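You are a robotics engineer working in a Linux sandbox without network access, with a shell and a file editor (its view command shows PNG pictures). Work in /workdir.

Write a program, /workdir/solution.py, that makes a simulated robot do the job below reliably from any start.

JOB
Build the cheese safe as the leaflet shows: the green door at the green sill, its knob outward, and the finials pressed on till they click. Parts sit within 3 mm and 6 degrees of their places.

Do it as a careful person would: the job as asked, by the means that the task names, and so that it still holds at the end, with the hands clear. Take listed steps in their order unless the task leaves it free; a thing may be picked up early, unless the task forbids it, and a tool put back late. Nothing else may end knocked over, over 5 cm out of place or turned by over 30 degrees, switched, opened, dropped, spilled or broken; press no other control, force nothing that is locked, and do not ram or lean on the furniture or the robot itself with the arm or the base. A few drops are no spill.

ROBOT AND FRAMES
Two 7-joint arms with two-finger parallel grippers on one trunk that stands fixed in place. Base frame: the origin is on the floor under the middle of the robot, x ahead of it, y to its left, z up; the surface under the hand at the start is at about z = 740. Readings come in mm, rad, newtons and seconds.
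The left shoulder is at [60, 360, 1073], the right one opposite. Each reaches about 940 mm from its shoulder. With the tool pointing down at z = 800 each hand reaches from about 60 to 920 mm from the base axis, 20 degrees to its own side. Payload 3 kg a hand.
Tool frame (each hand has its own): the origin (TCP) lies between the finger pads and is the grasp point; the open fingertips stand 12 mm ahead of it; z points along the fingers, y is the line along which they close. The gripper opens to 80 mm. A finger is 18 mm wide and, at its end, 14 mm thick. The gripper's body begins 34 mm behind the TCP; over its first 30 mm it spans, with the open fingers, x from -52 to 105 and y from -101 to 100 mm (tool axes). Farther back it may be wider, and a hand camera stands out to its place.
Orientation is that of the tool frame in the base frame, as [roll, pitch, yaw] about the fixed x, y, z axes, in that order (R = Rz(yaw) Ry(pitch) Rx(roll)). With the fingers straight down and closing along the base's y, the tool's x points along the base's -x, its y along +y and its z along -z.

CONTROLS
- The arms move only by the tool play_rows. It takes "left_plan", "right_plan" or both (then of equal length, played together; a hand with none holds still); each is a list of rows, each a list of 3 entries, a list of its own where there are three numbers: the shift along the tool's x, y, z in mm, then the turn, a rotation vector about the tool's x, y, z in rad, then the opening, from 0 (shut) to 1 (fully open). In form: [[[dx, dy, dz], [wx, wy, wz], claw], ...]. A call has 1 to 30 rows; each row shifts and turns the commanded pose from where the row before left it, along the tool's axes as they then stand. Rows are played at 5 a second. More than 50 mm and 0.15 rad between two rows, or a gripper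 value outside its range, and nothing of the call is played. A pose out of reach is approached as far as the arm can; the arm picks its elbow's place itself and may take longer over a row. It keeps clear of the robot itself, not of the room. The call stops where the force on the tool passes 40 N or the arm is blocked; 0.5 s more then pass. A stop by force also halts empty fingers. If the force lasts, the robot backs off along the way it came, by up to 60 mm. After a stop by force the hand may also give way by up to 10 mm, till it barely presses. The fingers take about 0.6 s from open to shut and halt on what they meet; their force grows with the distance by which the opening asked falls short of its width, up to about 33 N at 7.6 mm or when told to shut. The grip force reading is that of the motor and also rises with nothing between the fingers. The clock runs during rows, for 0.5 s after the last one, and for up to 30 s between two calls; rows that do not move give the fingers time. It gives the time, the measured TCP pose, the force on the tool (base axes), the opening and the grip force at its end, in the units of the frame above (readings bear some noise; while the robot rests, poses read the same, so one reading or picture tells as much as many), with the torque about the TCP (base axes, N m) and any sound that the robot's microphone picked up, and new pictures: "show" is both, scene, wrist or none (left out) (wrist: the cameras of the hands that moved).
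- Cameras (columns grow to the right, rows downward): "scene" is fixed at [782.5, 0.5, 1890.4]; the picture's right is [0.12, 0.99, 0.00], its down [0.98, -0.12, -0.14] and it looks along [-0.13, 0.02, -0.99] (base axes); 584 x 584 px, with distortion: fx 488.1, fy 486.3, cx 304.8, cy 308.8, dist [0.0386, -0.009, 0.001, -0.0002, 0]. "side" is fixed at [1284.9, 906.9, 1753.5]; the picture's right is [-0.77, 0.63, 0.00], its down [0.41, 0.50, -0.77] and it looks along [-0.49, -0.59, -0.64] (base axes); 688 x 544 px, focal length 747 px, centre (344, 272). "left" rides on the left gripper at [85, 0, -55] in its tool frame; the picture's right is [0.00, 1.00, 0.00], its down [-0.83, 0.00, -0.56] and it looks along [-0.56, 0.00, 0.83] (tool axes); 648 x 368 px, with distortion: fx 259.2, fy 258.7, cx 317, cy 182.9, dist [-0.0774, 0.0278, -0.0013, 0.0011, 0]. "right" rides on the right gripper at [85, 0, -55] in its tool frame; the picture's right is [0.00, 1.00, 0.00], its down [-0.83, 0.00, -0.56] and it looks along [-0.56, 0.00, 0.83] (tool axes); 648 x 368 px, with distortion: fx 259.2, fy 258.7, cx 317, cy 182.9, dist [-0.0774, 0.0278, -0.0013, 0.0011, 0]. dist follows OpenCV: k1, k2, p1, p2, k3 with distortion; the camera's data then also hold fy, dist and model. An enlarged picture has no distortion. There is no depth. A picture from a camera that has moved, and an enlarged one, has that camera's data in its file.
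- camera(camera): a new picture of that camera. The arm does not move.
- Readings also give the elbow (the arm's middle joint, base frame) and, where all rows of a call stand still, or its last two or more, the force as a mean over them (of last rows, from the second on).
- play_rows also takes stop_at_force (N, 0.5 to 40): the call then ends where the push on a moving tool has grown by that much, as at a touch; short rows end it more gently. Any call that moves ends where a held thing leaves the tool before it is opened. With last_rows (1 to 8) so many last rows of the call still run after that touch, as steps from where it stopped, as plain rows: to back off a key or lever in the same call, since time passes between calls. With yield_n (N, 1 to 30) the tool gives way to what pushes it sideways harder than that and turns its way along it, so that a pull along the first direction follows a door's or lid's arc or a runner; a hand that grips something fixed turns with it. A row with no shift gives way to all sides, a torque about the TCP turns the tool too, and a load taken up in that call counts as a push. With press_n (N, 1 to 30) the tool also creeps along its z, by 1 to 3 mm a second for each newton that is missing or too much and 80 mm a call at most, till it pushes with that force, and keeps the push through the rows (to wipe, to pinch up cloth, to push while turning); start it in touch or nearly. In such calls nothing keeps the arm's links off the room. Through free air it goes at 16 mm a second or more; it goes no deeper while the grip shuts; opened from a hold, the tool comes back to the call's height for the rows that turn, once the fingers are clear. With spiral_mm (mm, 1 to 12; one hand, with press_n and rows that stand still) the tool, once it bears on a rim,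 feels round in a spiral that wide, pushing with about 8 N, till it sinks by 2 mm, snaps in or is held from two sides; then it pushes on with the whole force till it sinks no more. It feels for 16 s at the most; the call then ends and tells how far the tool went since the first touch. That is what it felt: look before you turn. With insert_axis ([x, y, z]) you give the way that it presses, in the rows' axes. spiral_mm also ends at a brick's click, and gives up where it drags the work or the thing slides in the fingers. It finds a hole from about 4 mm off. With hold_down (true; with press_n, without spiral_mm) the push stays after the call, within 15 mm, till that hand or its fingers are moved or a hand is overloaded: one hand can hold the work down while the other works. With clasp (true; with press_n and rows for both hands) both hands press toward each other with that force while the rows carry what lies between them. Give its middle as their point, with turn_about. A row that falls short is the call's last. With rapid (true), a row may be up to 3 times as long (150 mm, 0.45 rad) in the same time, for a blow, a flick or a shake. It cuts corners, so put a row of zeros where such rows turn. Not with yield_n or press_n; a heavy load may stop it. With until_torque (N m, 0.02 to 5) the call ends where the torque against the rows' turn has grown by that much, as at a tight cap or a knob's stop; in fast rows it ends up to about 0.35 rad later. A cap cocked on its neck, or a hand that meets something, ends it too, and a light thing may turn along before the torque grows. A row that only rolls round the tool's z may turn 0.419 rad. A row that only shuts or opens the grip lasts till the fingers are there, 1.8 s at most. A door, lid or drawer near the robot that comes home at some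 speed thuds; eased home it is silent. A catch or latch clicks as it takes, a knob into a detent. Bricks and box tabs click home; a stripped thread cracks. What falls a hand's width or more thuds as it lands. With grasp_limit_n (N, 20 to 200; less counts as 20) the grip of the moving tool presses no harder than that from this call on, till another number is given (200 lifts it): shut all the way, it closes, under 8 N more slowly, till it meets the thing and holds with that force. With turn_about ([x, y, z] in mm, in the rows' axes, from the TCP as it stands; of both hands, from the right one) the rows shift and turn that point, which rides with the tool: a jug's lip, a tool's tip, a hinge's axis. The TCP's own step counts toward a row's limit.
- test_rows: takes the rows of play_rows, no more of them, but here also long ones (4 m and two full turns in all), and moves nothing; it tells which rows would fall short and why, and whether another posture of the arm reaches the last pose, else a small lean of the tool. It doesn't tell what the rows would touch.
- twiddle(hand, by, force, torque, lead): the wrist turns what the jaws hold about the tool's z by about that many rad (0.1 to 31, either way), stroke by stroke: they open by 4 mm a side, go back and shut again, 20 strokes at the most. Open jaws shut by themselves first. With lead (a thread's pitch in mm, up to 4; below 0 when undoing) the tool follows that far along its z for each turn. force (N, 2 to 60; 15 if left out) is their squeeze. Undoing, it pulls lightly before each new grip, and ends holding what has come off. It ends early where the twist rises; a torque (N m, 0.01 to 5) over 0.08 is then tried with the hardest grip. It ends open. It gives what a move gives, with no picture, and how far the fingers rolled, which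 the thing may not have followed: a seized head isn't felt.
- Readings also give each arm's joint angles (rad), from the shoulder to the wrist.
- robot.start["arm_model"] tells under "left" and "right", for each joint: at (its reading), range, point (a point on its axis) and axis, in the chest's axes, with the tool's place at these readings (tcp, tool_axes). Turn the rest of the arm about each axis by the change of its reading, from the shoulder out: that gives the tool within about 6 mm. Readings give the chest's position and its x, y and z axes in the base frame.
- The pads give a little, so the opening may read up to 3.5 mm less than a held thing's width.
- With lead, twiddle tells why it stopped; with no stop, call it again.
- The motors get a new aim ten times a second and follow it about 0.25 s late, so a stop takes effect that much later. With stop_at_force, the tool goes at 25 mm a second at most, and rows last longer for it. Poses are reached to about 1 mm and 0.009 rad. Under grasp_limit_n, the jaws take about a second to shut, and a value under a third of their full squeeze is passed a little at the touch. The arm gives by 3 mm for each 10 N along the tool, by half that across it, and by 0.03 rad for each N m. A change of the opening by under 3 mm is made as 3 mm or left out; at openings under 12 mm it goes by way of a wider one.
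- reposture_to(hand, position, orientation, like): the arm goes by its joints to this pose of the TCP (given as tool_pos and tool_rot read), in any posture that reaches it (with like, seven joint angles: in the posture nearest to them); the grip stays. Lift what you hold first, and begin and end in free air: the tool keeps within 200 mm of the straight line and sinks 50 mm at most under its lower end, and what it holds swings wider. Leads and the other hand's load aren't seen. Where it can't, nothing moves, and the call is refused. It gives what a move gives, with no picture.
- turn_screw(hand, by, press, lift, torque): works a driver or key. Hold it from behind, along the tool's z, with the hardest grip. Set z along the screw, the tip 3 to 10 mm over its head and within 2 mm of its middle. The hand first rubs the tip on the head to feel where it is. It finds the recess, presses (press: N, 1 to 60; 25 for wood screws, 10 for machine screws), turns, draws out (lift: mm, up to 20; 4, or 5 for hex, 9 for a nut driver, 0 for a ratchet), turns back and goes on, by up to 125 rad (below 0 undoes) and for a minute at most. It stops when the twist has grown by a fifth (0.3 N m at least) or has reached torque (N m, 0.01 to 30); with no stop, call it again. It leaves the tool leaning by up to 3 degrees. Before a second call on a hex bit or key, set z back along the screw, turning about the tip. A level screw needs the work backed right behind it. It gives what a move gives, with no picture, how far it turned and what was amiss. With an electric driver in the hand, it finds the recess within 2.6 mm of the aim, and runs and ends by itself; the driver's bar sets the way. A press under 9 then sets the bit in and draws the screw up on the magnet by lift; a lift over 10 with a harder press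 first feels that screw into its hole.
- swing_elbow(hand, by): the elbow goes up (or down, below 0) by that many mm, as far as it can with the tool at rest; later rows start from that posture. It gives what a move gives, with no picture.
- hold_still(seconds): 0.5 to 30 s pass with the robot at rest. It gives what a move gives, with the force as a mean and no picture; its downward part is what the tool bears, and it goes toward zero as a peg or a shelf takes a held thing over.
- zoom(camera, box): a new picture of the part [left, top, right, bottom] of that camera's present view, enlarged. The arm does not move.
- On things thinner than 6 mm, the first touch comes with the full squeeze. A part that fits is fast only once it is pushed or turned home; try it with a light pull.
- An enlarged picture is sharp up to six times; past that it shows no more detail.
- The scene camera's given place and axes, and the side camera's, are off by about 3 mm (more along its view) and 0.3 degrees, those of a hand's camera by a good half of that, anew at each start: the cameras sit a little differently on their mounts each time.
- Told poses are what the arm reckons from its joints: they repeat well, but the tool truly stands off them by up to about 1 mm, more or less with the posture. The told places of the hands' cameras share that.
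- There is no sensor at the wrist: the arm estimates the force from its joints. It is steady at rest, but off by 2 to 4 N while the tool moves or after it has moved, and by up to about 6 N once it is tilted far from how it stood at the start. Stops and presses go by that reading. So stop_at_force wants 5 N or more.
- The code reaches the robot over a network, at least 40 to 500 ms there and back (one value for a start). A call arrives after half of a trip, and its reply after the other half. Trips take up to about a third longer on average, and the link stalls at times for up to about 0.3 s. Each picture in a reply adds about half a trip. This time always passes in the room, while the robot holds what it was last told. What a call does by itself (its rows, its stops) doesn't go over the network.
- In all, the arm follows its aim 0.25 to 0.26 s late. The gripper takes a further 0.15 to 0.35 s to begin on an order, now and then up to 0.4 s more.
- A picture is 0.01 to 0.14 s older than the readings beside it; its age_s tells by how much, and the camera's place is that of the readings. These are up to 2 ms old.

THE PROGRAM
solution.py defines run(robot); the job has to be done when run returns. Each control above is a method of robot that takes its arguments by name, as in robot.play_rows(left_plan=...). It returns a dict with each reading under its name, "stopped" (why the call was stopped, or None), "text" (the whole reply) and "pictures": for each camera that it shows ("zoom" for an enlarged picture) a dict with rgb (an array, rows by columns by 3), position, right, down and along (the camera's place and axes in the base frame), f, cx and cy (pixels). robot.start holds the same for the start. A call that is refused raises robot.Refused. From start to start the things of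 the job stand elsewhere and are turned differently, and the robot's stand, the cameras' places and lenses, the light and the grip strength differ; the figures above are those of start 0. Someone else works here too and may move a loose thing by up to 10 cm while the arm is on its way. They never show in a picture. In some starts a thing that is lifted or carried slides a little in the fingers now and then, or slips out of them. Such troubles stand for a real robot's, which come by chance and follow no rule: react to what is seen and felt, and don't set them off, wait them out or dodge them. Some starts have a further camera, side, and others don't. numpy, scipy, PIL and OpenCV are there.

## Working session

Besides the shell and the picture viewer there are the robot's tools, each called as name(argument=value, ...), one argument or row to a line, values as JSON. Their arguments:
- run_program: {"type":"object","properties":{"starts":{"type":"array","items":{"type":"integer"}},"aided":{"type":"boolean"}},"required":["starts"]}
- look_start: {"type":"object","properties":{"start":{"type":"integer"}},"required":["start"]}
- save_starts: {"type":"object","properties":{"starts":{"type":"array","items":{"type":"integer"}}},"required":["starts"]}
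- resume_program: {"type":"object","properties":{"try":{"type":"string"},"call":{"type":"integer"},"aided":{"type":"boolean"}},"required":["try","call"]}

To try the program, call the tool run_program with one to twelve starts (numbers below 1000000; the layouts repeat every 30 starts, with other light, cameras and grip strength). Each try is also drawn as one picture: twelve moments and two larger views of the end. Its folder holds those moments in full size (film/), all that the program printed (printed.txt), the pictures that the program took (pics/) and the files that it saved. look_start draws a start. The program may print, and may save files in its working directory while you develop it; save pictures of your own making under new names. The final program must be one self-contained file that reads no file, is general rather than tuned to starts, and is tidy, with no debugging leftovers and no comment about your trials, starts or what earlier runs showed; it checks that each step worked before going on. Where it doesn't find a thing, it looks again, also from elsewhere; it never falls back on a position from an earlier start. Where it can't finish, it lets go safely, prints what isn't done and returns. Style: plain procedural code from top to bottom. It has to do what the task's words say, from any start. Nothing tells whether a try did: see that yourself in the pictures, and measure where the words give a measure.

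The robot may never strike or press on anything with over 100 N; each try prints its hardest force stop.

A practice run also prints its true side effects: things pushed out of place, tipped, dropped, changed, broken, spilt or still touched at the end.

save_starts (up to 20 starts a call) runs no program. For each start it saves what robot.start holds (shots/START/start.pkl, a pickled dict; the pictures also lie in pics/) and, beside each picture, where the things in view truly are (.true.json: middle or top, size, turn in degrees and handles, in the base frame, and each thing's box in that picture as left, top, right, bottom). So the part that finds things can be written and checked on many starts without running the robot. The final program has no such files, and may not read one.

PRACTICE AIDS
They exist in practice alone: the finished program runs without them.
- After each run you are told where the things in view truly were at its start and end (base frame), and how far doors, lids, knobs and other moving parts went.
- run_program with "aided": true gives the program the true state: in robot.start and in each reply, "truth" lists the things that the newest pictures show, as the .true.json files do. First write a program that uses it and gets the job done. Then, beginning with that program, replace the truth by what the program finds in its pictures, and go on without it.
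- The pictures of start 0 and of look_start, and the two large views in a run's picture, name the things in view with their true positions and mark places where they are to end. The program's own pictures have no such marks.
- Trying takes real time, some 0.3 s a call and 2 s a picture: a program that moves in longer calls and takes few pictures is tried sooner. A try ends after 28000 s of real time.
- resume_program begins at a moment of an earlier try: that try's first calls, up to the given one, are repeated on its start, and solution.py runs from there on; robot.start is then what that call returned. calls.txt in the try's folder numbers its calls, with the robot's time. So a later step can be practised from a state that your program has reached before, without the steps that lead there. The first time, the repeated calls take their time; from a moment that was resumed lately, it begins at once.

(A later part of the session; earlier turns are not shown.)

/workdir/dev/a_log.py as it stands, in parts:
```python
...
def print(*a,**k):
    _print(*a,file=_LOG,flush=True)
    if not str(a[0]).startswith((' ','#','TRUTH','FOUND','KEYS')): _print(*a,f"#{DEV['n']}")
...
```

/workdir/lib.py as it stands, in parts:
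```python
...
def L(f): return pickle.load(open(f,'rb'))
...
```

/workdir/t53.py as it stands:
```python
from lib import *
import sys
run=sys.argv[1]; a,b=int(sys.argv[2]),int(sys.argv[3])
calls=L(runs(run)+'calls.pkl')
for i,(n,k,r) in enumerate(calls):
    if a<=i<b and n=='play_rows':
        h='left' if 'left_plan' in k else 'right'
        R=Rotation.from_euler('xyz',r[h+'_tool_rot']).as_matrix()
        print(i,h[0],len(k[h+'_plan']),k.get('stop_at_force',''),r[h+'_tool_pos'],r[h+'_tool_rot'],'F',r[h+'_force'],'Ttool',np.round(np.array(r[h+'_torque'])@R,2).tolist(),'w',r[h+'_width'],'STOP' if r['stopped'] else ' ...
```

run_program(
  starts=[3,18,25,24,26,27,28,29],
  aided=true,
)

```text
start 3: the program ran to its end; ended at 1003 s after 494 calls; force stops 0; side effects: none; picture: runs/037_start3/film.png
truly, at the start (base frame, mm): cheese safe floor middle [709.0, 44.0, 752.0], turned -174.0 degrees; grooved post middle [775.0, -145.0, 844.0], turned 90.0 degrees; grooved post middle [705.0, -145.0, 844.0], turned 180.0 degrees; grooved post middle [635.0, -145.0, 844.0], turned 90.0 degrees; grooved post middle [565.0, -145.0, 844.0], turned 0.0 degrees; gauze door middle [781.0, -285.0, 821.0], turned 90.0 degrees; gauze panel middle [705.0, -285.0, 821.0], turned 90.0 degrees; gauze panel middle [635.0, -285.0, 821.0], turned 90.0 degrees; gauze panel middle [565.0, -285.0, 821.0], turned 90.0 degrees; cheese safe roof middle [640.0, 305.0, 789.0], turned 90.0 degrees; wooden finial middle [779.0, 223.0, 764.0], turned -50.0 degrees; wooden finial middle [788.0, 275.0, 768.0], turned 90.0 degrees; wooden finial middle [788.0, 335.0, 768.0], turned 90.0 degrees; wooden finial middle [784.0, 377.0, 764.0], turned -160.0 degrees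; leaflet middle [406.0, 346.0, 873.0], turned 90.0 degrees; roof board middle [670.0, 305.0, 751.0], turned 90.0 degrees
truly, at the end (base frame, mm): cheese safe floor middle [639.0, 33.0, 752.0], turned 180.0 degrees; grooved post middle [559.0, -47.0, 842.0], turned 0.0 degrees; grooved post middle [719.0, -47.0, 842.0], turned 90.0 degrees; grooved post middle [560.0, 113.0, 842.0], turned -90.0 degrees; grooved post middle [719.0, 113.0, 842.0], turned 180.0 degrees; gauze door middle [640.0, 119.0, 833.0], turned 180.0 degrees; gauze panel middle [720.0, 34.0, 833.0], turned 90.0 degrees; gauze panel middle [559.0, 33.0, 833.0], turned 90.0 degrees; gauze panel middle [638.0, -47.0, 833.0], turned 180.0 degrees; cheese safe roof middle [640.0, 33.0, 932.0], turned 90.0 degrees; wooden finial middle [559.0, -47.0, 933.0], turned 74.0 degrees; wooden finial middle [719.0, 113.0, 933.0], turned 90.0 degrees; wooden finial middle [560.0, 113.0, 933.0], turned 90.0 degrees; wooden finial middle [719.0, -47.0, 933.0], turned 105.0 degrees; copper jam pan middle [470.0, -860.0, 905.0], turned 90.0 degrees; leaflet middle [406.0, 346.0, 873.0], turned 90.0 degrees
Taking stock again: the panel 2 does not sit in its place #250
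The cheese safe is built. #494
calls 494 sim 1002.8 real 1163 #494

start 18: the program ran to its end; ended at 1662 s after 726 calls; force stops 0; side effects: none; picture: runs/037_start18/film.png
truly, at the start (base frame, mm): cheese safe floor middle [702.0, 80.0, 752.0], turned -87.0 degrees; grooved post middle [725.0, -95.0, 844.0], turned 90.0 degrees; grooved post middle [655.0, -95.0, 844.0], turned 180.0 degrees; grooved post middle [585.0, -95.0, 844.0], turned 90.0 degrees; grooved post middle [515.0, -95.0, 844.0], turned 0.0 degrees; gauze door middle [731.0, -235.0, 821.0], turned 90.0 degrees; gauze panel middle [655.0, -235.0, 821.0], turned 90.0 degrees; gauze panel middle [585.0, -235.0, 821.0], turned 90.0 degrees; gauze panel middle [515.0, -235.0, 821.0], turned 90.0 degrees; cheese safe roof middle [588.0, 358.0, 789.0], turned 90.0 degrees; wooden finial middle [742.0, 205.0, 752.0], turned -97.0 degrees; wooden finial middle [729.0, 291.0, 764.0], turned 172.0 degrees; wooden finial middle [736.0, 388.0, 768.0], turned 90.0 degrees; wooden finial middle [736.0, 448.0, 768.0], turned 90.0 degrees; panel board middle [620.0, -195.0, 754.0], turned 90.0 degrees; roof board middle [618.0, 358.0, 751.0], turned 90.0 degrees
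truly, at the end (base frame, mm): cheese safe floor middle [602.0, 84.0, 752.0], turned -90.0 degrees; grooved post middle [522.0, 164.0, 842.0], turned -89.0 degrees; grooved post middle [682.0, 4.0, 842.0], turned 90.0 degrees; grooved post middle [682.0, 164.0, 842.0], turned 179.0 degrees; grooved post middle [521.0, 3.0, 842.0], turned 0.0 degrees; gauze door middle [517.0, 83.0, 833.0], turned -90.0 degrees; gauze panel middle [603.0, 164.0, 833.0], turned 0.0 degrees; gauze panel middle [602.0, 3.0, 833.0], turned -180.0 degrees; gauze panel middle [682.0, 84.0, 833.0], turned -90.0 degrees; cheese safe roof middle [602.0, 84.0, 932.0], turned 90.0 degrees; wooden finial middle [521.0, 3.0, 934.0], turned -16.0 degrees; wooden finial middle [522.0, 164.0, 933.0], turned 103.0 degrees; wooden finial middle [682.0, 4.0, 933.0], turned 89.0 degrees; wooden finial middle [682.0, 164.0, 933.0], turned 89.0 degrees; copper jam pan middle [420.0, -810.0, 905.0], turned 90.0 degrees; leaflet middle [350.0, 415.0, 873.0], turned 90.0 degrees
Taking stock again: the finial 1 slipped out of the fingers #47
Taking stock again: the finial 1 is not where it was #99
Taking stock again: the post 4 slipped out of the fingers #180
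SLID panel #410 s0.22 d[6.6, 0.0, 1.0] r[0.5, 1.2, 0.1] #410
SLID panel #410 s0.59 d[3.6, 0.6, 1.3] r[-0.3, 18.8, -0.3] #410
Taking stock again: the panel 1 has swung in the fingers #410
SLID panel #425 s0.47 d[-5.5, 1.1, 2.9] r[-0.4, -2.1, -0.9] #425
The cheese safe is built. #726
calls 726 sim 1661.7 real 1863 #726

start 25: the program ran to its end; ended at 984 s after 506 calls; force stops 0; side effects: none; picture: runs/037_start25/film.png
truly, at the start (base frame, mm): cheese safe floor middle [657.0, -30.0, 752.0], turned -178.0 degrees; grooved post middle [775.0, -195.0, 844.0], turned 90.0 degrees; grooved post middle [705.0, -195.0, 844.0], turned 180.0 degrees; grooved post middle [635.0, -195.0, 844.0], turned 90.0 degrees; grooved post middle [565.0, -195.0, 844.0], turned 0.0 degrees; gauze door middle [781.0, -335.0, 821.0], turned 90.0 degrees; gauze panel middle [705.0, -335.0, 821.0], turned 90.0 degrees; gauze panel middle [635.0, -335.0, 821.0], turned 90.0 degrees; gauze panel middle [565.0, -335.0, 821.0], turned 90.0 degrees; cheese safe roof middle [640.0, 255.0, 789.0], turned 90.0 degrees; wooden finial middle [771.0, 90.0, 752.0], turned 88.0 degrees; wooden finial middle [783.0, 215.0, 764.0], turned 57.0 degrees; wooden finial middle [788.0, 285.0, 768.0], turned 90.0 degrees; wooden finial middle [802.0, 326.0, 764.0], turned -14.0 degrees; leaflet middle [397.0, 321.0, 873.0], turned 89.0 degrees; panel board middle [670.0, -295.0, 754.0], turned 90.0 degrees
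truly, at the end (base frame, mm): cheese safe floor middle [657.0, -30.0, 752.0], turned -178.0 degrees; grooved post middle [739.0, -107.0, 842.0], turned 92.0 degrees; grooved post middle [735.0, 53.0, 842.0], turned -178.0 degrees; grooved post middle [574.0, 48.0, 842.0], turned -88.0 degrees; grooved post middle [579.0, -112.0, 842.0], turned 2.0 degrees; gauze door middle [655.0, 55.0, 833.0], turned -178.0 degrees; gauze panel middle [737.0, -27.0, 833.0], turned 92.0 degrees; gauze panel middle [577.0, -32.0, 833.0], turned 92.0 degrees; gauze panel middle [659.0, -109.0, 833.0], turned 2.0 degrees; cheese safe roof middle [657.0, -30.0, 932.0], turned 92.0 degrees; wooden finial middle [574.0, 48.0, 933.0], turned -71.0 degrees; wooden finial middle [739.0, -107.0, 933.0], turned 109.0 degrees; wooden finial middle [735.0, 53.0, 933.0], turned 91.0 degrees; wooden finial middle [579.0, -112.0, 933.0], turned 109.0 degrees; copper jam pan middle [470.0, -910.0, 905.0], turned 90.0 degrees; checked napkin middle [452.0, -434.0, 765.0], its own corners [[430.0, -432.0, 752.0], [431.0, -319.0, 744.0], [450.0, -547.0, 772.0], [417.0, -495.0, 740.0]], 19% lying open
The cheese safe is built. #506
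calls 506 sim 983.6 real 1188 #506

start 24: the program ran to its end; ended at 858 s after 415 calls; force stops 2, the hardest at 40 N; side effects: none; picture: runs/037_start24/film.png
truly, at the start (base frame, mm): cheese safe floor middle [637.0, -22.0, 752.0], turned 89.0 degrees; grooved post middle [725.0, -195.0, 844.0], turned 90.0 degrees; grooved post middle [655.0, -195.0, 844.0], turned 180.0 degrees; grooved post middle [585.0, -195.0, 844.0], turned 90.0 degrees; grooved post middle [515.0, -195.0, 844.0], turned 0.0 degrees; gauze door middle [731.0, -335.0, 821.0], turned 90.0 degrees; gauze panel middle [655.0, -335.0, 821.0], turned 90.0 degrees; gauze panel middle [585.0, -335.0, 821.0], turned 90.0 degrees; gauze panel middle [515.0, -335.0, 821.0], turned 90.0 degrees; cheese safe roof middle [598.0, 248.0, 789.0], turned 91.0 degrees; wooden finial middle [748.0, 161.0, 768.0], turned 91.0 degrees; wooden finial middle [747.0, 221.0, 768.0], turned 91.0 degrees; wooden finial middle [745.0, 281.0, 768.0], turned 91.0 degrees; wooden finial middle [744.0, 341.0, 768.0], turned 91.0 degrees; roof board middle [628.0, 248.0, 751.0], turned 91.0 degrees; panel board middle [620.0, -295.0, 754.0], turned 90.0 degrees
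truly, at the end (base frame, mm): cheese safe floor middle [609.0, -24.0, 752.0], turned 90.0 degrees; grooved post middle [689.0, -104.0, 842.0], turned 90.0 degrees; grooved post middle [529.0, 56.0, 842.0], turned -89.0 degrees; grooved post middle [689.0, 56.0, 842.0], turned -180.0 degrees; grooved post middle [529.0, -105.0, 842.0], turned 0.0 degrees; gauze door middle [695.0, -23.0, 833.0], turned 90.0 degrees; gauze panel middle [529.0, -25.0, 833.0], turned 90.0 degrees; gauze panel middle [609.0, -104.0, 833.0], turned -180.0 degrees; gauze panel middle [609.0, 57.0, 833.0], turned -180.0 degrees; cheese safe roof middle [609.0, -25.0, 932.0], turned 90.0 degrees; wooden finial middle [689.0, 56.0, 933.0], turned 91.0 degrees; wooden finial middle [529.0, -105.0, 933.0], turned 92.0 degrees; wooden finial middle [529.0, 56.0, 933.0], turned 92.0 degrees; wooden finial middle [689.0, -104.0, 933.0], turned 93.0 degrees; copper jam pan middle [420.0, -910.0, 905.0], turned 90.0 degrees; checked napkin middle [402.0, -434.0, 765.0], its own corners [[380.0, -432.0, 752.0], [381.0, -319.0, 744.0], [400.0, -547.0, 772.0], [367.0, -495.0, 740.0]], 19% lying open
miss finial 4  #401
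The cheese safe is built. #415
calls 415 sim 857.4 real 1054 #415

start 26: the program ran to its end; ended at 977 s after 493 calls; force stops 0; side effects: none; picture: runs/037_start26/film.png
truly, at the start (base frame, mm): cheese safe floor middle [628.0, 84.0, 752.0], turned 90.0 degrees; grooved post middle [725.0, -95.0, 844.0], turned 90.0 degrees; grooved post middle [655.0, -95.0, 844.0], turned 180.0 degrees; grooved post middle [585.0, -95.0, 844.0], turned 90.0 degrees; grooved post middle [515.0, -95.0, 844.0], turned 0.0 degrees; gauze door middle [731.0, -235.0, 821.0], turned 90.0 degrees; gauze panel middle [655.0, -235.0, 821.0], turned 90.0 degrees; gauze panel middle [585.0, -235.0, 821.0], turned 90.0 degrees; gauze panel middle [515.0, -235.0, 821.0], turned 90.0 degrees; cheese safe roof middle [590.0, 355.0, 789.0], turned 90.0 degrees; wooden finial middle [736.0, 209.0, 752.0], turned -90.0 degrees; wooden finial middle [747.0, 310.0, 764.0], turned -85.0 degrees; wooden finial middle [738.0, 385.0, 768.0], turned 90.0 degrees; wooden finial middle [743.0, 439.0, 764.0], turned 25.0 degrees; leaflet middle [352.0, 430.0, 873.0], turned 91.0 degrees; panel board middle [620.0, -195.0, 754.0], turned 90.0 degrees
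truly, at the end (base frame, mm): cheese safe floor middle [628.0, 84.0, 752.0], turned 90.0 degrees; grooved post middle [707.0, 3.0, 842.0], turned 90.0 degrees; grooved post middle [548.0, 165.0, 842.0], turned -90.0 degrees; grooved post middle [708.0, 164.0, 842.0], turned 179.0 degrees; grooved post middle [547.0, 5.0, 842.0], turned -1.0 degrees; gauze door middle [713.0, 84.0, 833.0], turned 90.0 degrees; gauze panel middle [627.0, 4.0, 833.0], turned 179.0 degrees; gauze panel middle [548.0, 84.0, 833.0], turned 90.0 degrees; gauze panel middle [628.0, 164.0, 833.0], turned 180.0 degrees; cheese safe roof middle [628.0, 84.0, 931.0], turned 90.0 degrees; wooden finial middle [707.0, 3.0, 933.0], turned 12.0 degrees; wooden finial middle [548.0, 165.0, 933.0], turned 107.0 degrees; wooden finial middle [708.0, 164.0, 933.0], turned 90.0 degrees; wooden finial middle [547.0, 5.0, 933.0], turned 102.0 degrees; copper jam pan middle [420.0, -810.0, 905.0], turned 90.0 degrees; leaflet middle [352.0, 430.0, 873.0], turned 91.0 degrees
The cheese safe is built. #493
calls 493 sim 976.8 real 1166 #493

start 27: the program ran to its end; ended at 1460 s after 664 calls; force stops 0; side effects: none; picture: runs/037_start27/film.png
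truly, at the start (base frame, mm): cheese safe floor middle [738.0, -65.0, 752.0], turned 0.0 degrees; grooved post middle [775.0, -245.0, 844.0], turned 90.0 degrees; grooved post middle [705.0, -245.0, 844.0], turned 180.0 degrees; grooved post middle [635.0, -245.0, 844.0], turned 90.0 degrees; grooved post middle [565.0, -245.0, 844.0], turned 0.0 degrees; gauze door middle [781.0, -385.0, 821.0], turned 90.0 degrees; gauze panel middle [705.0, -385.0, 821.0], turned 90.0 degrees; gauze panel middle [635.0, -385.0, 821.0], turned 90.0 degrees; gauze panel middle [565.0, -385.0, 821.0], turned 90.0 degrees; cheese safe roof middle [640.0, 205.0, 789.0], turned 90.0 degrees; wooden finial middle [788.0, 115.0, 768.0], turned 90.0 degrees; wooden finial middle [788.0, 175.0, 768.0], turned 90.0 degrees; wooden finial middle [782.0, 217.0, 764.0], turned -71.0 degrees; wooden finial middle [788.0, 295.0, 768.0], turned 90.0 degrees; leaflet middle [403.0, 262.0, 873.0], turned 91.0 degrees; checked napkin middle [452.0, -484.0, 765.0], its own corners [[430.0, -482.0, 752.0], [431.0, -369.0, 744.0], [450.0, -597.0, 772.0], [417.0, -545.0, 740.0]], 19% lying open
truly, at the end (base frame, mm): cheese safe floor middle [639.0, -69.0, 752.0], turned 0.0 degrees; grooved post middle [559.0, 11.0, 842.0], turned -89.0 degrees; grooved post middle [718.0, -150.0, 842.0], turned 90.0 degrees; grooved post middle [719.0, 10.0, 842.0], turned -180.0 degrees; grooved post middle [558.0, -149.0, 842.0], turned 0.0 degrees; gauze door middle [638.0, -154.0, 833.0], turned -1.0 degrees; gauze panel middle [640.0, 10.0, 833.0], turned 180.0 degrees; gauze panel middle [559.0, -69.0, 833.0], turned 89.0 degrees; gauze panel middle [719.0, -70.0, 833.0], turned 90.0 degrees; cheese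 safe roof middle [639.0, -70.0, 932.0], turned 180.0 degrees; wooden finial middle [559.0, 11.0, 933.0], turned 30.0 degrees; wooden finial middle [558.0, -149.0, 933.0], turned 90.0 degrees; wooden finial middle [718.0, -150.0, 933.0], turned 108.0 degrees; wooden finial middle [719.0, 10.0, 933.0], turned 90.0 degrees; checked napkin middle [452.0, -484.0, 765.0], its own corners [[430.0, -482.0, 752.0], [431.0, -369.0, 744.0], [450.0, -597.0, 772.0], [417.0, -545.0, 740.0]], 19% lying open; copper jam pan middle [470.0, -960.0, 905.0], turned 90.0 degrees
Taking stock again: the post 4 slipped out of the fingers #73
SLID panel #288 s0.48 d[-17.9, 0.2, 14.5] r[0.1, 33.6, 0.8] #288
Taking stock again: the panel 1 has swung in the fingers #288
SLID panel #305 s0.32 d[-1.9, -1.3, 1.8] r[0.8, 5.4, -0.5] #305
SLID panel #305 s0.32 d[-1.9, -1.3, 1.8] r[0.8, 5.4, -0.5] #305
miss panel 1  enters [5.7, 5.4] #313
SLID panel #316 s0.44 d[-3.8, 0.6, -1.6] r[-0.5, -5.0, 0.1] #316
miss panel 1  enters [6.1, 5.1] #324
miss panel 1  enters [4.7, 4.7] #335
miss panel 1  enters [3.8, 4.0] #346
miss panel 1  enters [4.5, 4.5] #357
miss panel 1  enters [11.5, 4.3] #371
miss panel 1  enters [5.4, 4.9] #382
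The cheese safe is built. #664
calls 664 sim 1460.3 real 1766 #664

start 28: the program ran to its end; ended at 949 s after 500 calls; force stops 1, the hardest at 40 N; side effects: none; picture: runs/037_start28/film.png
truly, at the start (base frame, mm): cheese safe floor middle [696.0, 25.0, 752.0], turned 96.0 degrees; grooved post middle [775.0, -145.0, 844.0], turned 90.0 degrees; grooved post middle [705.0, -145.0, 844.0], turned 180.0 degrees; grooved post middle [635.0, -145.0, 844.0], turned 90.0 degrees; grooved post middle [565.0, -145.0, 844.0], turned 0.0 degrees; gauze door middle [781.0, -285.0, 821.0], turned 90.0 degrees; gauze panel middle [705.0, -285.0, 821.0], turned 90.0 degrees; gauze panel middle [635.0, -285.0, 821.0], turned 90.0 degrees; gauze panel middle [565.0, -285.0, 821.0], turned 90.0 degrees; cheese safe roof middle [640.0, 305.0, 789.0], turned 90.0 degrees; wooden finial middle [795.0, 190.0, 764.0], turned -123.0 degrees; wooden finial middle [798.0, 257.0, 764.0], turned 69.0 degrees; wooden finial middle [788.0, 335.0, 768.0], turned 90.0 degrees; wooden finial middle [788.0, 395.0, 768.0], turned 90.0 degrees; leaflet middle [399.0, 374.0, 873.0], turned 91.0 degrees; roof board middle [670.0, 305.0, 751.0], turned 90.0 degrees
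truly, at the end (base frame, mm): cheese safe floor middle [650.0, 32.0, 752.0], turned 92.0 degrees; grooved post middle [733.0, -45.0, 842.0], turned 92.0 degrees; grooved post middle [567.0, 109.0, 842.0], turned -88.0 degrees; grooved post middle [573.0, -50.0, 842.0], turned 2.0 degrees; grooved post middle [727.0, 115.0, 842.0], turned -179.0 degrees; gauze door middle [735.0, 36.0, 833.0], turned 92.0 degrees; gauze panel middle [648.0, 112.0, 833.0], turned 2.0 degrees; gauze panel middle [653.0, -47.0, 833.0], turned 2.0 degrees; gauze panel middle [570.0, 29.0, 833.0], turned 92.0 degrees; cheese safe roof middle [650.0, 32.0, 931.0], turned 92.0 degrees; wooden finial middle [573.0, -50.0, 933.0], turned 110.0 degrees; wooden finial middle [733.0, -45.0, 933.0], turned 110.0 degrees; wooden finial middle [727.0, 115.0, 933.0], turned 92.0 degrees; wooden finial middle [567.0, 109.0, 933.0], turned 93.0 degrees; copper jam pan middle [470.0, -860.0, 905.0], turned 90.0 degrees; leaflet middle [399.0, 374.0, 873.0], turned 91.0 degrees
The cheese safe is built. #500
calls 500 sim 949.1 real 1171 #500

start 29: the program ran to its end; ended at 1275 s after 569 calls; force stops 0; side effects: none; picture: runs/037_start29/film.png
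truly, at the start (base frame, mm): cheese safe floor middle [716.0, 10.0, 752.0], turned -93.0 degrees; grooved post middle [575.0, 195.0, 844.0], turned -90.0 degrees; grooved post middle [645.0, 195.0, 844.0], turned 0.0 degrees; grooved post middle [715.0, 195.0, 844.0], turned -90.0 degrees; grooved post middle [785.0, 195.0, 844.0], turned 180.0 degrees; gauze door middle [569.0, 335.0, 821.0], turned -90.0 degrees; gauze panel middle [645.0, 335.0, 821.0], turned -90.0 degrees; gauze panel middle [715.0, 335.0, 821.0], turned -90.0 degrees; gauze panel middle [785.0, 335.0, 821.0], turned -90.0 degrees; cheese safe roof middle [705.0, -257.0, 789.0], turned -89.0 degrees; wooden finial middle [564.0, -114.0, 752.0], turned 92.0 degrees; wooden finial middle [557.0, -229.0, 768.0], turned -89.0 degrees; wooden finial middle [555.0, -269.0, 764.0], turned 175.0 degrees; wooden finial middle [567.0, -328.0, 764.0], turned -154.0 degrees; roof board middle [675.0, -258.0, 751.0], turned -89.0 degrees
truly, at the end (base frame, mm): cheese safe floor middle [648.0, 20.0, 752.0], turned -91.0 degrees; grooved post middle [726.0, -62.0, 842.0], turned 89.0 degrees; grooved post middle [566.0, -59.0, 842.0], turned -1.0 degrees; grooved post middle [729.0, 98.0, 842.0], turned 179.0 degrees; grooved post middle [569.0, 101.0, 842.0], turned -91.0 degrees; gauze door middle [562.0, 22.0, 833.0], turned -91.0 degrees; gauze panel middle [647.0, -61.0, 833.0], turned -1.0 degrees; gauze panel middle [649.0, 100.0, 833.0], turned -1.0 degrees; gauze panel middle [728.0, 18.0, 833.0], turned -91.0 degrees; cheese safe roof middle [647.0, 20.0, 932.0], turned -91.0 degrees; wooden finial middle [569.0, 101.0, 933.0], turned -16.0 degrees; wooden finial middle [726.0, -62.0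, 933.0], turned -91.0 degrees; wooden finial middle [566.0, -59.0, 933.0], turned -76.0 degrees; wooden finial middle [729.0, 98.0, 933.0], turned -168.0 degrees
Taking stock again: there is no way to take the next part #451
Taking stock again: the finial 2 is not where it was #486
The cheese safe is built. #569
calls 569 sim 1274.5 real 1423 #569
```

```bash
cd /workdir; grep -n "plan finial\|snap\|click\|LOWER finial" runs/037_start18/log.txt | cut -c1-170 | tail -22; echo; grep -v "^TRUTH\|^FOUND" runs/037_start3/log.txt | grep -B9 -A14 "does not sit" | cut -c1-170
```

```text
28:#41 t113 plan finial 1: left c5.8 to set_down [709.0, 537.0] h15 tilt 0/0 yaw -96/-90 q[0.1, 0.3, 0.1, 1.6, -0.0, 1.2, -1.4] w33.0
42:#78 t204 plan finial 2: left c5.8 to set_down [629.0, 538.0] h15 tilt 0/0 yaw -8/-0 q[0.1, 0.3, 0.0, 1.6, -0.0, 1.2, -0.0] w33.0
57:#126 t319 plan finial 1: left c6.1 to set_down [709.0, 538.0] h15 tilt 0/0 yaw -99/-135 q[0.1, 0.3, 0.1, 1.6, -0.0, 1.2, -1.5] w33.0
272:#574 t1363 plan finial 3: left c1.0 to set_in [682.0, 165.0] h17 tilt 0/0 yaw -120/-120 q[-0.1, 0.3, -0.0, 1.6, 0.0, 1.2, -2.2] w24
279:    #590 l [684.0, 166.1, 933.8] F[-2.0, -0.9, -1.0] w22.7 {'stop_at_force': 8} | heard: snap / stopped in row 8 (left hand): TOUCH
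280:    LOWER finial 3 True 
284:#597 t1409 plan finial 4: left c1.0 to set_in [684.0, 6.0] h17 tilt 0/0 yaw 30/30 q[-0.0, 0.3, -0.0, 1.6, 0.0, 1.2, 0.5] w24
291:    LOWER finial 4 True 
293:    #616 l [682.0, 3.4, 933.2] F[-2.4, -0.2, 15.1] w22.8 {} | heard: snap
296:#623 t1459 plan finial 2: left c5.4 to set_down [603.0, 172.0] h16 tilt 0/90 yaw -91/-86 q[-0.2, 0.2, -0.1, 1.9, 0.0, 1.1, -1.9] w24
300:    LOWER finial 2 True 
302:#646 t1508 plan finial 2: left c1.0 to set_in [523.0, 165.0] h17 tilt 0/0 yaw 30/30 q[0.2, 0.1, 0.2, 2.0, -0.0, 1.1, 0.9] w24
309:    LOWER finial 2 True 
311:    #666 l [523.8, 164.1, 930.7] F[-3.6, 0.6, 20.1] w22.7 {} | heard: snap
314:#673 t1556 plan finial 1: left c5.6 to set_down [602.0, 172.0] h16 tilt 0/90 yaw -45/124 q[-0.2, 0.3, -0.1, 1.6, 0.0, 1.2, -1.1] w24
318:    LOWER finial 1 True 
320:#695 t1602 plan finial 1: left c1.0 to set_in [522.0, 4.0] h17 tilt 0/0 yaw 30/30 q[0.2, 0.1, 0.2, 2.0, -0.0, 1.1, 0.9] w24
327:    LOWER finial 1 True 
329:    #718 l [523.6, 3.1, 927.8] F[-1.3, 4.7, 24.1] w23.5 {} | heard: snap

    between [[-0.2, -0.7], [-0.2, -0.7]]
    fit70 comb [59] s0.46 d[0.5, 0.1, -0.1] r[-0.0, 0.0, -0.0] -> [638.7, 33.0, 763.9] y89.8 l0.0
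    fit71 comb [60] s0.52 d[0.6, -1.3, -0.5] r[0.0, -0.0, -0.0] -> [639.9, 33.7, 763.4] y89.8 l0.0
    fit72 panelH [59, 60] s0.59 d[-0.1, -0.1, 0.3] r[-0.1, 0.3, -0.0] -> [558.4, 32.0, 894.8] y0.0 l0.4
    fit73 panel [59] s0.65 d[0.0, -0.1, -0.0] r[0.1, 0.0, 0.1] -> [558.7, 32.0, 894.8] y-0.1 l0.3
    #246 r [559.7, 8.1, 875.9] F[0.0, 1.4, 0.6] w1.9 {'stop_at_force': 8} | stopped in row 6 (right hand): TOUCH
    LOWER panel 2 True  enters [12.4, 13.1]
    fit74 comb [62] s0.49 d[0.9, -1.4, -0.2] r[0.0, -0.0, 0.0] -> [640.1, 33.9, 763.7] y89.8 l0.0
    fit75 panel* [61, 62] s0.55 d[2.3, 1.0, 5.7] r[0.1, -1.1, 0.1] -> [561.0, 34.3, 769.6] y-0.2 l1.1
Taking stock again: the panel 2 does not sit in its place
    fit76 comb* [63, 64, 65, 66, 67, 68] s0.41 d[-0.7, -1.0, -1.0] r[-0.0, -0.0, 0.1] -> [639.6, 32.3, 762.8] y89.9 l0.0
    fit77 comb* [63, 64, 65, 66, 67, 68] s0.48 d[-0.3, -0.5, -0.6] r[-0.0, 0.0, 0.2] -> [670.1, -246.4, 739.4] y0.1 l0.0
    fit78 comb* [63, 64, 65, 66, 67, 68] s0.44 d[0.2, 0.3, -1.5] r[0.0, -0.0, 0.2] -> [671.9, 304.5, 738.5] y-0.1 l0.0
    fit79 panel* [69, 70] s0.48 d[1.6, 0.6, 0.2] r[0.1, 0.0, -0.0] -> [558.1, 31.9, 764.2] y179.8 l0.1
#276 t595 plan door: right c0.9 to set_in [663.0, 112.0] h112 tilt 8/8 yaw 90/180 q[0.1, 0.4, 0.0, 1.6, -0.2, 1.2, -1.4] w2
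    fit80 door* [73] s0.53 d[-1.0, 3.7, 0.1] r[0.0, 0.0, 0.0] -> [774.1, -282.5, 752.1] y0.1 l0.0
      true#286 door [642, 78, 1026] 180
    fit81 comb [74] s0.39 d[-0.8, 1.0, -0.6] r[-0.0, -0.0, 0.0] -> [638.7, 31.6, 763.4] y89.9 l0.0
    fit82 comb [75] s0.55 d[2.4, -0.7, 0.4] r[0.0, -0.0, -0.0] -> [639.4, 34.0, 763.8] y89.9 l0.0
    fit83 doorH [74, 75] s0.52 d[2.3, 0.5, 1.9] r[-0.1, 0.5, -0.1] -> [642.2, 71.0, 954.7] y89.8 l0.6
    fit84 door [74] s0.52 d[-0.0, 0.0, -0.0] r[-0.0, 0.0, -0.0] -> [642.2, 70.8, 954.7] y89.9 l0.6
    fit85 comb [76] s0.68 d[-0.1, -0.1, -0.0] r[-0.0, 0.0, -0.0] -> [718.8, 111.6, 763.4] y179.9 l0.0
    fit86 comb [77] s0.70 d[0.4, -0.1, -0.0] r[0.0, -0.0, -0.4] -> [558.6, 111.3, 763.4] y-90.5 l0.0
    between [[0.1, 0.0], [-0.4, 0.0]]
```

```bash
cd /workdir && grep -v "^TRUTH\|^FOUND\|comb\|^SLID" runs/037_start27/log.txt | grep -A42 "has swung" | cut -c1-170
```

```text
Taking stock again: the panel 1 has swung in the fingers
    fit88 panelH [79, 80] s0.44 d[1.8, 0.1, -0.0] r[-0.0, -1.4, 0.1] -> [565.3, -432.0, 1000.7] y-0.1 l32.0
    fit89 panel [79] s0.53 d[0.0, 0.0, 0.0] r[0.0, 0.0, -0.0] -> [565.3, -432.0, 1000.7] y-0.1 l32.0
    #297 r [581.7, -350.0, 926.6] F[0.8, 0.5, 3.7] w2.0 {'stop_at_force': 6} | stopped in row 22 (right hand): TOUCH
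    fit92 panelH [81, 82] s0.32 d[-1.9, -1.3, 1.8] r[0.8, 5.4, -0.5] -> [522.9, -391.5, 940.3] y-0.1 l5.1
    fit93 panelH [81, 82] s0.32 d[-1.9, -1.3, 1.8] r[0.8, 5.4, -0.5] -> [522.9, -391.5, 940.3] y-0.1 l5.1
    fit94 panel [81] s0.72 d[0.0, 0.0, 0.0] r[0.0, 0.0, -0.0] -> [523.0, -391.5, 940.3] y-0.1 l5.1
    #312 r [560.3, -426.5, 880.6] F[-2.4, -0.6, 1.0] w2.0 {'stop_at_force': 8} | stopped in row 6 (right hand): TOUCH
    LOWER panel 1 False  enters [5.7, 5.4]
miss panel 1  enters [5.7, 5.4]
    fit97 panelH [83, 84] s0.44 d[-3.8, 0.6, -1.6] r[-0.5, -5.0, 0.1] -> [517.7, -370.4, 951.5] y-0.8 l5.1
    fit98 panel [83] s0.76 d[0.0, -0.1, -0.0] r[0.0, 0.0, 0.3] -> [518.1, -370.4, 951.4] y-1.2 l5.1
    #323 r [564.2, -430.9, 877.6] F[-0.4, -0.8, 1.6] w2.0 {'stop_at_force': 8} | stopped in row 6 (right hand): TOUCH
    LOWER panel 1 False  enters [6.1, 5.1]
miss panel 1  enters [6.1, 5.1]
    fit101 panelH [85, 86] s0.40 d[-0.2, -0.1, 0.2] r[-0.0, 0.1, -0.2] -> [521.5, -382.4, 944.9] y-0.2 l0.2
    fit102 panel [85] s0.78 d[0.0, -0.3, -0.0] r[-0.2, 0.0, 0.6] -> [521.9, -382.4, 944.9] y-0.7 l0.3
    #334 r [560.5, -430.8, 879.3] F[-1.0, 0.3, 1.9] w2.0 {'stop_at_force': 8} | stopped in row 6 (right hand): TOUCH
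    LOWER panel 1 False  enters [4.7, 4.7]
miss panel 1  enters [4.7, 4.7]
      true#337 panel [521, -382, 1013] 91 t1
      true#338 panel [522, -382, 1013] 91 t1
    fit105 panelH [87, 88] s0.39 d[-0.1, 0.1, -0.1] r[0.2, 0.2, -0.3] -> [521.5, -383.8, 943.6] y0.1 l0.3
    fit106 panel [87] s0.76 d[0.0, -0.0, -0.0] r[-0.0, 0.0, 0.0] -> [521.5, -383.8, 943.6] y0.1 l0.3
    #345 r [562.8, -430.2, 879.1] F[-0.5, -0.4, 1.6] w2.0 {'stop_at_force': 8} | stopped in row 6 (right hand): TOUCH
    LOWER panel 1 False  enters [3.8, 4.0]
miss panel 1  enters [3.8, 4.0]
    fit109 panelH [89, 90] s0.40 d[-0.2, 0.0, 0.3] r[0.1, 0.0, -0.3] -> [521.0, -382.1, 943.6] y-0.2 l0.2
    fit110 panel [89] s0.76 d[0.0, -0.3, -0.0] r[-0.2, 0.0, 0.5] -> [521.4, -382.1, 943.6] y-0.7 l0.2
    #356 r [561.8, -431.8, 879.0] F[-0.2, -0.6, 1.1] w2.0 {'stop_at_force': 8} | stopped in row 5 (right hand): TOUCH
    LOWER panel 1 False  enters [4.5, 4.5]
miss panel 1  enters [4.5, 4.5]
    fit113 panelH [91, 92] s0.38 d[1.1, 0.3, -0.8] r[0.2, 0.4, -0.4] -> [520.4, -384.6, 943.5] y0.2 l0.4
    fit114 panelH [91, 92] s0.38 d[1.1, 0.3, -0.8] r[0.2, 0.4, -0.4] -> [520.4, -384.6, 943.5] y0.2 l0.4
    fit115 panel [91] s0.77 d[0.0, -0.1, -0.0] r[-0.0, 0.0, 0.1] -> [520.5, -384.6, 943.5] y0.1 l0.4
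      true#368 panel [564, -380, 834] 90 t2
      true#369 panel [564, -380, 834] 90 t3
    fit118 panelH [93, 94] s0.46 d[-2.4, 0.4, 1.0] r[-0.3, -2.1, -0.8] -> [562.6, -376.4, 764.3] y0.4 l2.5
    fit119 panel [93] s0.58 d[-0.0, -0.0, -0.0] r[-0.0, 0.0, 0.1] -> [562.6, -376.4, 764.3] y0.4 l2.5
    LOWER panel 1 False  enters [11.5, 4.3]
miss panel 1  enters [11.5, 4.3]
      true#373 panel [523, -383, 1014] 89
    fit122 panelH [95, 96] s0.39 d[-0.1, 0.3, -0.2] r[0.2, 0.0, -0.2] -> [522.0, -381.6, 944.9] y-0.5 l0.3
```

```bash
cd /workdir && grep "comb\|board" runs/037_start27/log.txt | sed -n '/fit86 /,/fit121 /p' | cut -c1-150 | head -24; grep -o "board \[[^]]*\] [-0-9]*" runs/037_start27/log.txt | uniq | head; sed -n '326,336p' runs/037_start18/log.txt | cut -c1-200; python t53.py 037_start18 686 700 | cut -c1-120
```

```text
    fit86 comb [79] s0.55 d[-2.8, 0.3, -0.2] r[0.0, 0.0, -0.4] -> [667.1, -344.4, 739.8] y0.2 l0.0
    fit87 comb [80] s0.44 d[1.6, 1.1, -1.5] r[-0.0, 0.0, 0.0] -> [668.7, -343.3, 738.4] y0.2 l0.0
    fit90 comb [81] s0.57 d[-1.3, -0.3, 0.8] r[-0.0, 0.0, -0.2] -> [665.8, -344.7, 740.8] y0.0 l0.0
    fit91 comb [82] s0.47 d[2.3, 1.0, -2.5] r[-0.0, 0.0, 0.0] -> [668.1, -343.7, 738.3] y0.0 l0.0
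    fit95 comb [83] s0.51 d[1.4, 0.5, -0.4] r[0.0, 0.0, 0.1] -> [667.2, -344.2, 739.6] y0.1 l0.0
    fit96 comb [84] s0.47 d[1.2, 0.5, -1.1] r[-0.0, 0.0, 0.0] -> [668.4, -343.7, 738.5] y0.1 l0.0
    fit99 comb [85] s0.54 d[0.6, -0.2, -0.8] r[-0.0, 0.0, -0.1] -> [667.8, -344.5, 739.2] y0.0 l0.0
    fit100 comb [86] s0.47 d[0.6, 0.8, -0.8] r[-0.0, 0.0, 0.0] -> [668.4, -343.7, 738.5] y0.0 l0.0
    fit103 comb [87] s0.52 d[0.1, 0.5, -1.1] r[0.0, 0.0, 0.0] -> [667.9, -344.0, 738.9] y0.1 l0.0
    fit104 comb [88] s0.47 d[0.4, 0.3, -0.6] r[-0.0, 0.0, 0.0] -> [668.3, -343.7, 738.3] y0.1 l0.0
    fit107 comb [89] s0.52 d[-0.1, 0.1, -1.3] r[0.0, 0.0, -0.1] -> [667.8, -343.9, 738.7] y0.0 l0.0
    fit108 comb [90] s0.46 d[0.5, 0.1, -0.4] r[-0.0, 0.0, 0.0] -> [668.3, -343.8, 738.3] y0.0 l0.0
    fit111 comb [91] s0.53 d[-0.5, -0.6, -0.8] r[0.0, 0.0, 0.1] -> [667.3, -344.5, 739.2] y0.1 l0.0
    fit112 comb [92] s0.48 d[1.1, 0.7, -1.0] r[-0.0, 0.0, 0.0] -> [668.4, -343.8, 738.3] y0.1 l0.0
    fit116 comb [93] s0.54 d[1.0, 0.5, -0.6] r[0.0, 0.0, -0.0] -> [668.4, -344.0, 739.4] y0.1 l0.0
    fit117 comb [94] s0.46 d[0.5, 0.1, -1.6] r[0.0, 0.0, 0.0] -> [668.9, -343.9, 737.8] y0.1 l0.0
    fit120 comb [95] s0.54 d[-0.6, -0.0, -1.0] r[-0.0, 0.0, -0.0] -> [667.8, -344.1, 739.0] y0.1 l0.0
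    fit121 comb [96] s0.47 d[0.7, 0.3, -0.8] r[-0.0, 0.0, 0.0] -> [668.5, -343.8, 738.2] y0.1 l0.0
board [670, 205, 751] 90
board [669.2, 205.3, 740.0] 
board [670, -345, 754] 90
board [669.1, 205.5, 740.0] 
board [669.0, 205.5, 740.0] 
    #709 l [521.8, 4.0, 933.1] F[-0.3, 0.5, -0.6] w23.5 {'stop_at_force': 8} | stopped in row 9 (left hand): TOUCH
    LOWER finial 1 True 
      true#715 finial [683, 4, 933] 89
    #718 l [523.6, 3.1, 927.8] F[-1.3, 4.7, 24.1] w23.5 {} | heard: snap
      true#719 post [681, 4, 844] 90; roof [601, 85, 933] 90 t1; finial [682, 5, 935] 89 t1; finial [682, 165, 933] 89
    #720 l [522.0, 3.7, 933.2] F[1.0, 1.1, 1.6] w43.4 {} | heard: pop
    fit170 finial* [185] s0.69 d[0.4, -0.7, 0.2] r[0.1, -0.1, -0.0] -> [522.2, 3.9, 916.1] y30.0 l0.1
The cheese safe is built.
calls 726 sim 1661.7 real 1863
686 l 9 8 [521.8, 4.0, 933.1] [-3.135, 0.005, -2.616] F [-0.3, 0.5, -0.6] Ttool [0.28, -0.16, -0.09] w 23.5 STOP
687 l 3  [522.2, 3.8, 933.0] [-3.133, 0.005, -2.616] F [-0.6, 0.7, 3.1] Ttool [0.24, -0.17, -0.11] w 23.5 
688 l 3  [522.2, 3.8, 932.9] [-3.131, 0.007, -2.616] F [-0.6, 1.2, 6.6] Ttool [0.11, -0.12, -0.1] w 23.5 
689 l 3  [522.7, 3.3, 933.0] [-3.13, 0.007, -2.616] F [-1.4, 1.2, 10.1] Ttool [0.18, -0.13, -0.12] w 23.5 
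690 l 3  [523.1, 3.1, 932.4] [-3.13, 0.009, -2.616] F [-1.5, 1.3, 12.9] Ttool [0.11, -0.24, -0.11] w 23.5 
691 l 3  [523.5, 2.5, 930.8] [-3.128, 0.009, -2.616] F [-1.5, 1.4, 13.3] Ttool [0.18, -0.08, -0.35] w 23.5 
692 l 3  [523.6, 2.8, 929.5] [-3.128, 0.009, -2.616] F [-1.2, 0.6, 14.3] Ttool [0.07, -0.08, -0.33] w 23.5 
693 l 3  [523.5, 2.6, 928.3] [-3.126, 0.011, -2.616] F [-0.4, 1.9, 17.2] Ttool [0.04, -0.0, -0.27] w 23.6 
694 l 3  [523.8, 2.9, 928.3] [-3.126, 0.011, -2.616] F [-1.1, 1.7, 19.8] Ttool [0.02, 0.05, -0.31] w 23.6 
695 l 3  [523.6, 3.1, 927.8] [-3.138, 0.007, -2.616] F [-1.3, 4.7, 24.1] Ttool [-0.4, 0.16, -0.24] w 23.5 
696 l 7  [522.2, 4.3, 930.7] [-3.135, 0.004, -2.616] F [1.7, 2.8, -4.7] Ttool [0.07, -0.11, -0.13] w 23.5 
697 l 2  [522.0, 3.7, 933.2] [-3.133, 0.007, -2.618] F [1.0, 1.1, 1.6] Ttool [0.16, -0.05, -0.01] w 43.4 
698 l 6  [522.4, 4.5, 973.3] [-3.133, 0.007, -2.616] F [-1.8, 0.5, 0.3] Ttool [0.35, -0.24, 0.03] w 43.4 
```

```bash
cd /workdir && grep -c "heard:.*pop" runs/*/log.txt | grep -v ":0"; grep -oh "heard: [a-z, ]*" runs/0[23]*/log.txt | sort | uniq -c; python - <<'E'
from lib import *
for n,k,r in L('runs/037_start18/calls.pkl'):
    if r.get('heard'): print(repr(r['heard']),end=' ')
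print()
import re
for d in sorted(glob.glob('runs/03[1-7]*')):
    z=[(float(m.group(1)),float(m.group(2))) for m in re.finditer(r', ([\d.]+)\] F\[[^,]*,[^,]*, ([-\d.]+)\].*snap',open(d+'/log.txt').read())]
    if z and min(a for a,b in z)<931.5: print(d,z)
E
grep -v "^TRUTH\|green" runs/037_start29/log.txt | grep -B8 -A12 "no way to take" | cut -c1-330
```

```text
runs/037_start18/log.txt:1
      1 heard: pop
    100 heard: snap
     39 heard: snap 
     40 heard: thud
      4 heard: thud 
      1 heard: thud, thud
'snap' 'snap' 'snap' 'snap' 'pop' 
runs/033_start15 [(932.9, 17.8), (933.3, 15.1), (932.4, 0.7), (929.7, 21.5)]
runs/037_start18 [(933.8, -1.0), (933.2, 15.1), (930.7, 20.1), (927.8, 24.1)]
    #441 r [567.0, -59.4, 935.3] F[0.3, -1.5, 0.5] w23.2 {'stop_at_force': 8} | stopped in row 8 (right hand): TOUCH
    LOWER finial 3 True 
      true#445 finial [730, 99, 933] -168
      true#447 panel [647, -60, 833] -1
    #447 r [568.1, -58.8, 934.1] F[-1.6, -2.5, 21.6] w23.2 {} | heard: snap
      true#448 post [729, 98, 842] 179 t1; roof [647, 19, 932] -91; finial [729, 97, 933] -168 t1
      true#449 roof [647, 20, 932] -91
    fit115 finial* [105] s0.76 d[0.3, 0.4, -0.8] r[-0.1, -0.1, -0.0] -> [567.8, -59.7, 916.1] y-31.0 l0.2
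Taking stock again: there is no way to take the next part
    fit116 comb* [106, 107, 108, 109, 110, 111] s0.35 d[1.9, -1.1, -0.5] r[-0.0, 0.0, -0.0] -> [646.9, 19.8, 764.4] y179.0 l0.0
    fit117 rack* [106, 107, 108, 109, 110, 111] s0.43 d[0.1, -0.1, 1.5] r[-0.0, -0.0, 0.0] -> [680.0, 294.4, 741.5] y-180.0 l0.0
    fit118 board* [106, 107, 108, 109, 110, 111] s0.40 d[0.2, 0.4, -0.4] r[-0.0, 0.0, 0.1] -> [673.1, -258.6, 739.6] y-179.2 l0.0
FOUND floor [646.9, 19.8, 764.0] y179.0 l0.0; rack [680.0, 294.4, 740.0] y-180.0 l0.0; board [673.1, -258.6, 740.0] y-179.2 l0.0; leaflet [938.6, -297.0, 740.0] y179.1 l0.0; finial 2 [666.0, -438.0, 740.0] y0.0 l0.0
    finial_in [117, 118] [666.0, -438.0, 755.0] ([665.2, -438.2, 756.6], [-0.97, -0.04, 0.22])
#484 t1080 plan finial 2: right c5.4 to set_down [645.0, -68.0] h16 tilt 3/80 yaw 2/-91 q[-0.1, 0.2, -0.1, 1.8, 0.0, 1.2, -0.2] w24
    fit119 finial [119] s0.27 d[-2.5, 0.3, 0.4] r[-0.0, -0.0, -2.0] -> [678.8, -437.8, 753.4] y-179.7 l77.2
Taking stock again: the finial 2 is not where it was
    fit120 comb* [120, 121, 122, 123, 124, 125] s0.35 d[-0.0, 0.1, 0.5] r[-0.0, 0.0, 0.3] -> [646.9, 19.7, 764.5] y179.3 l0.0
    fit121 rack* [120, 121, 122, 123, 124, 125] s0.39 d[0.2, -0.3, 1.2] r[-0.0, -0.0, -0.1] -> [679.9, 294.7, 741.2] y179.9 l0.0
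    fit122 board* [120, 121, 122, 123, 124, 125] s0.37 d[0.7, 0.5, 0.6] r[-0.0, -0.0, 0.0] -> [672.4, -259.1, 740.6] y-179.2 l0.0
FOUND floor [646.9, 19.7, 764.0] y179.3 l0.0; rack [679.9, 294.7, 740.0] y179.9 l0.0; board [672.4, -259.1, 740.0] y-179.2 l0.0; leaflet [938.6, -297.0, 740.0] y179.1 l0.0; finial 2 [666.0, -438.0, 740.0] y0.0 l0.0
```

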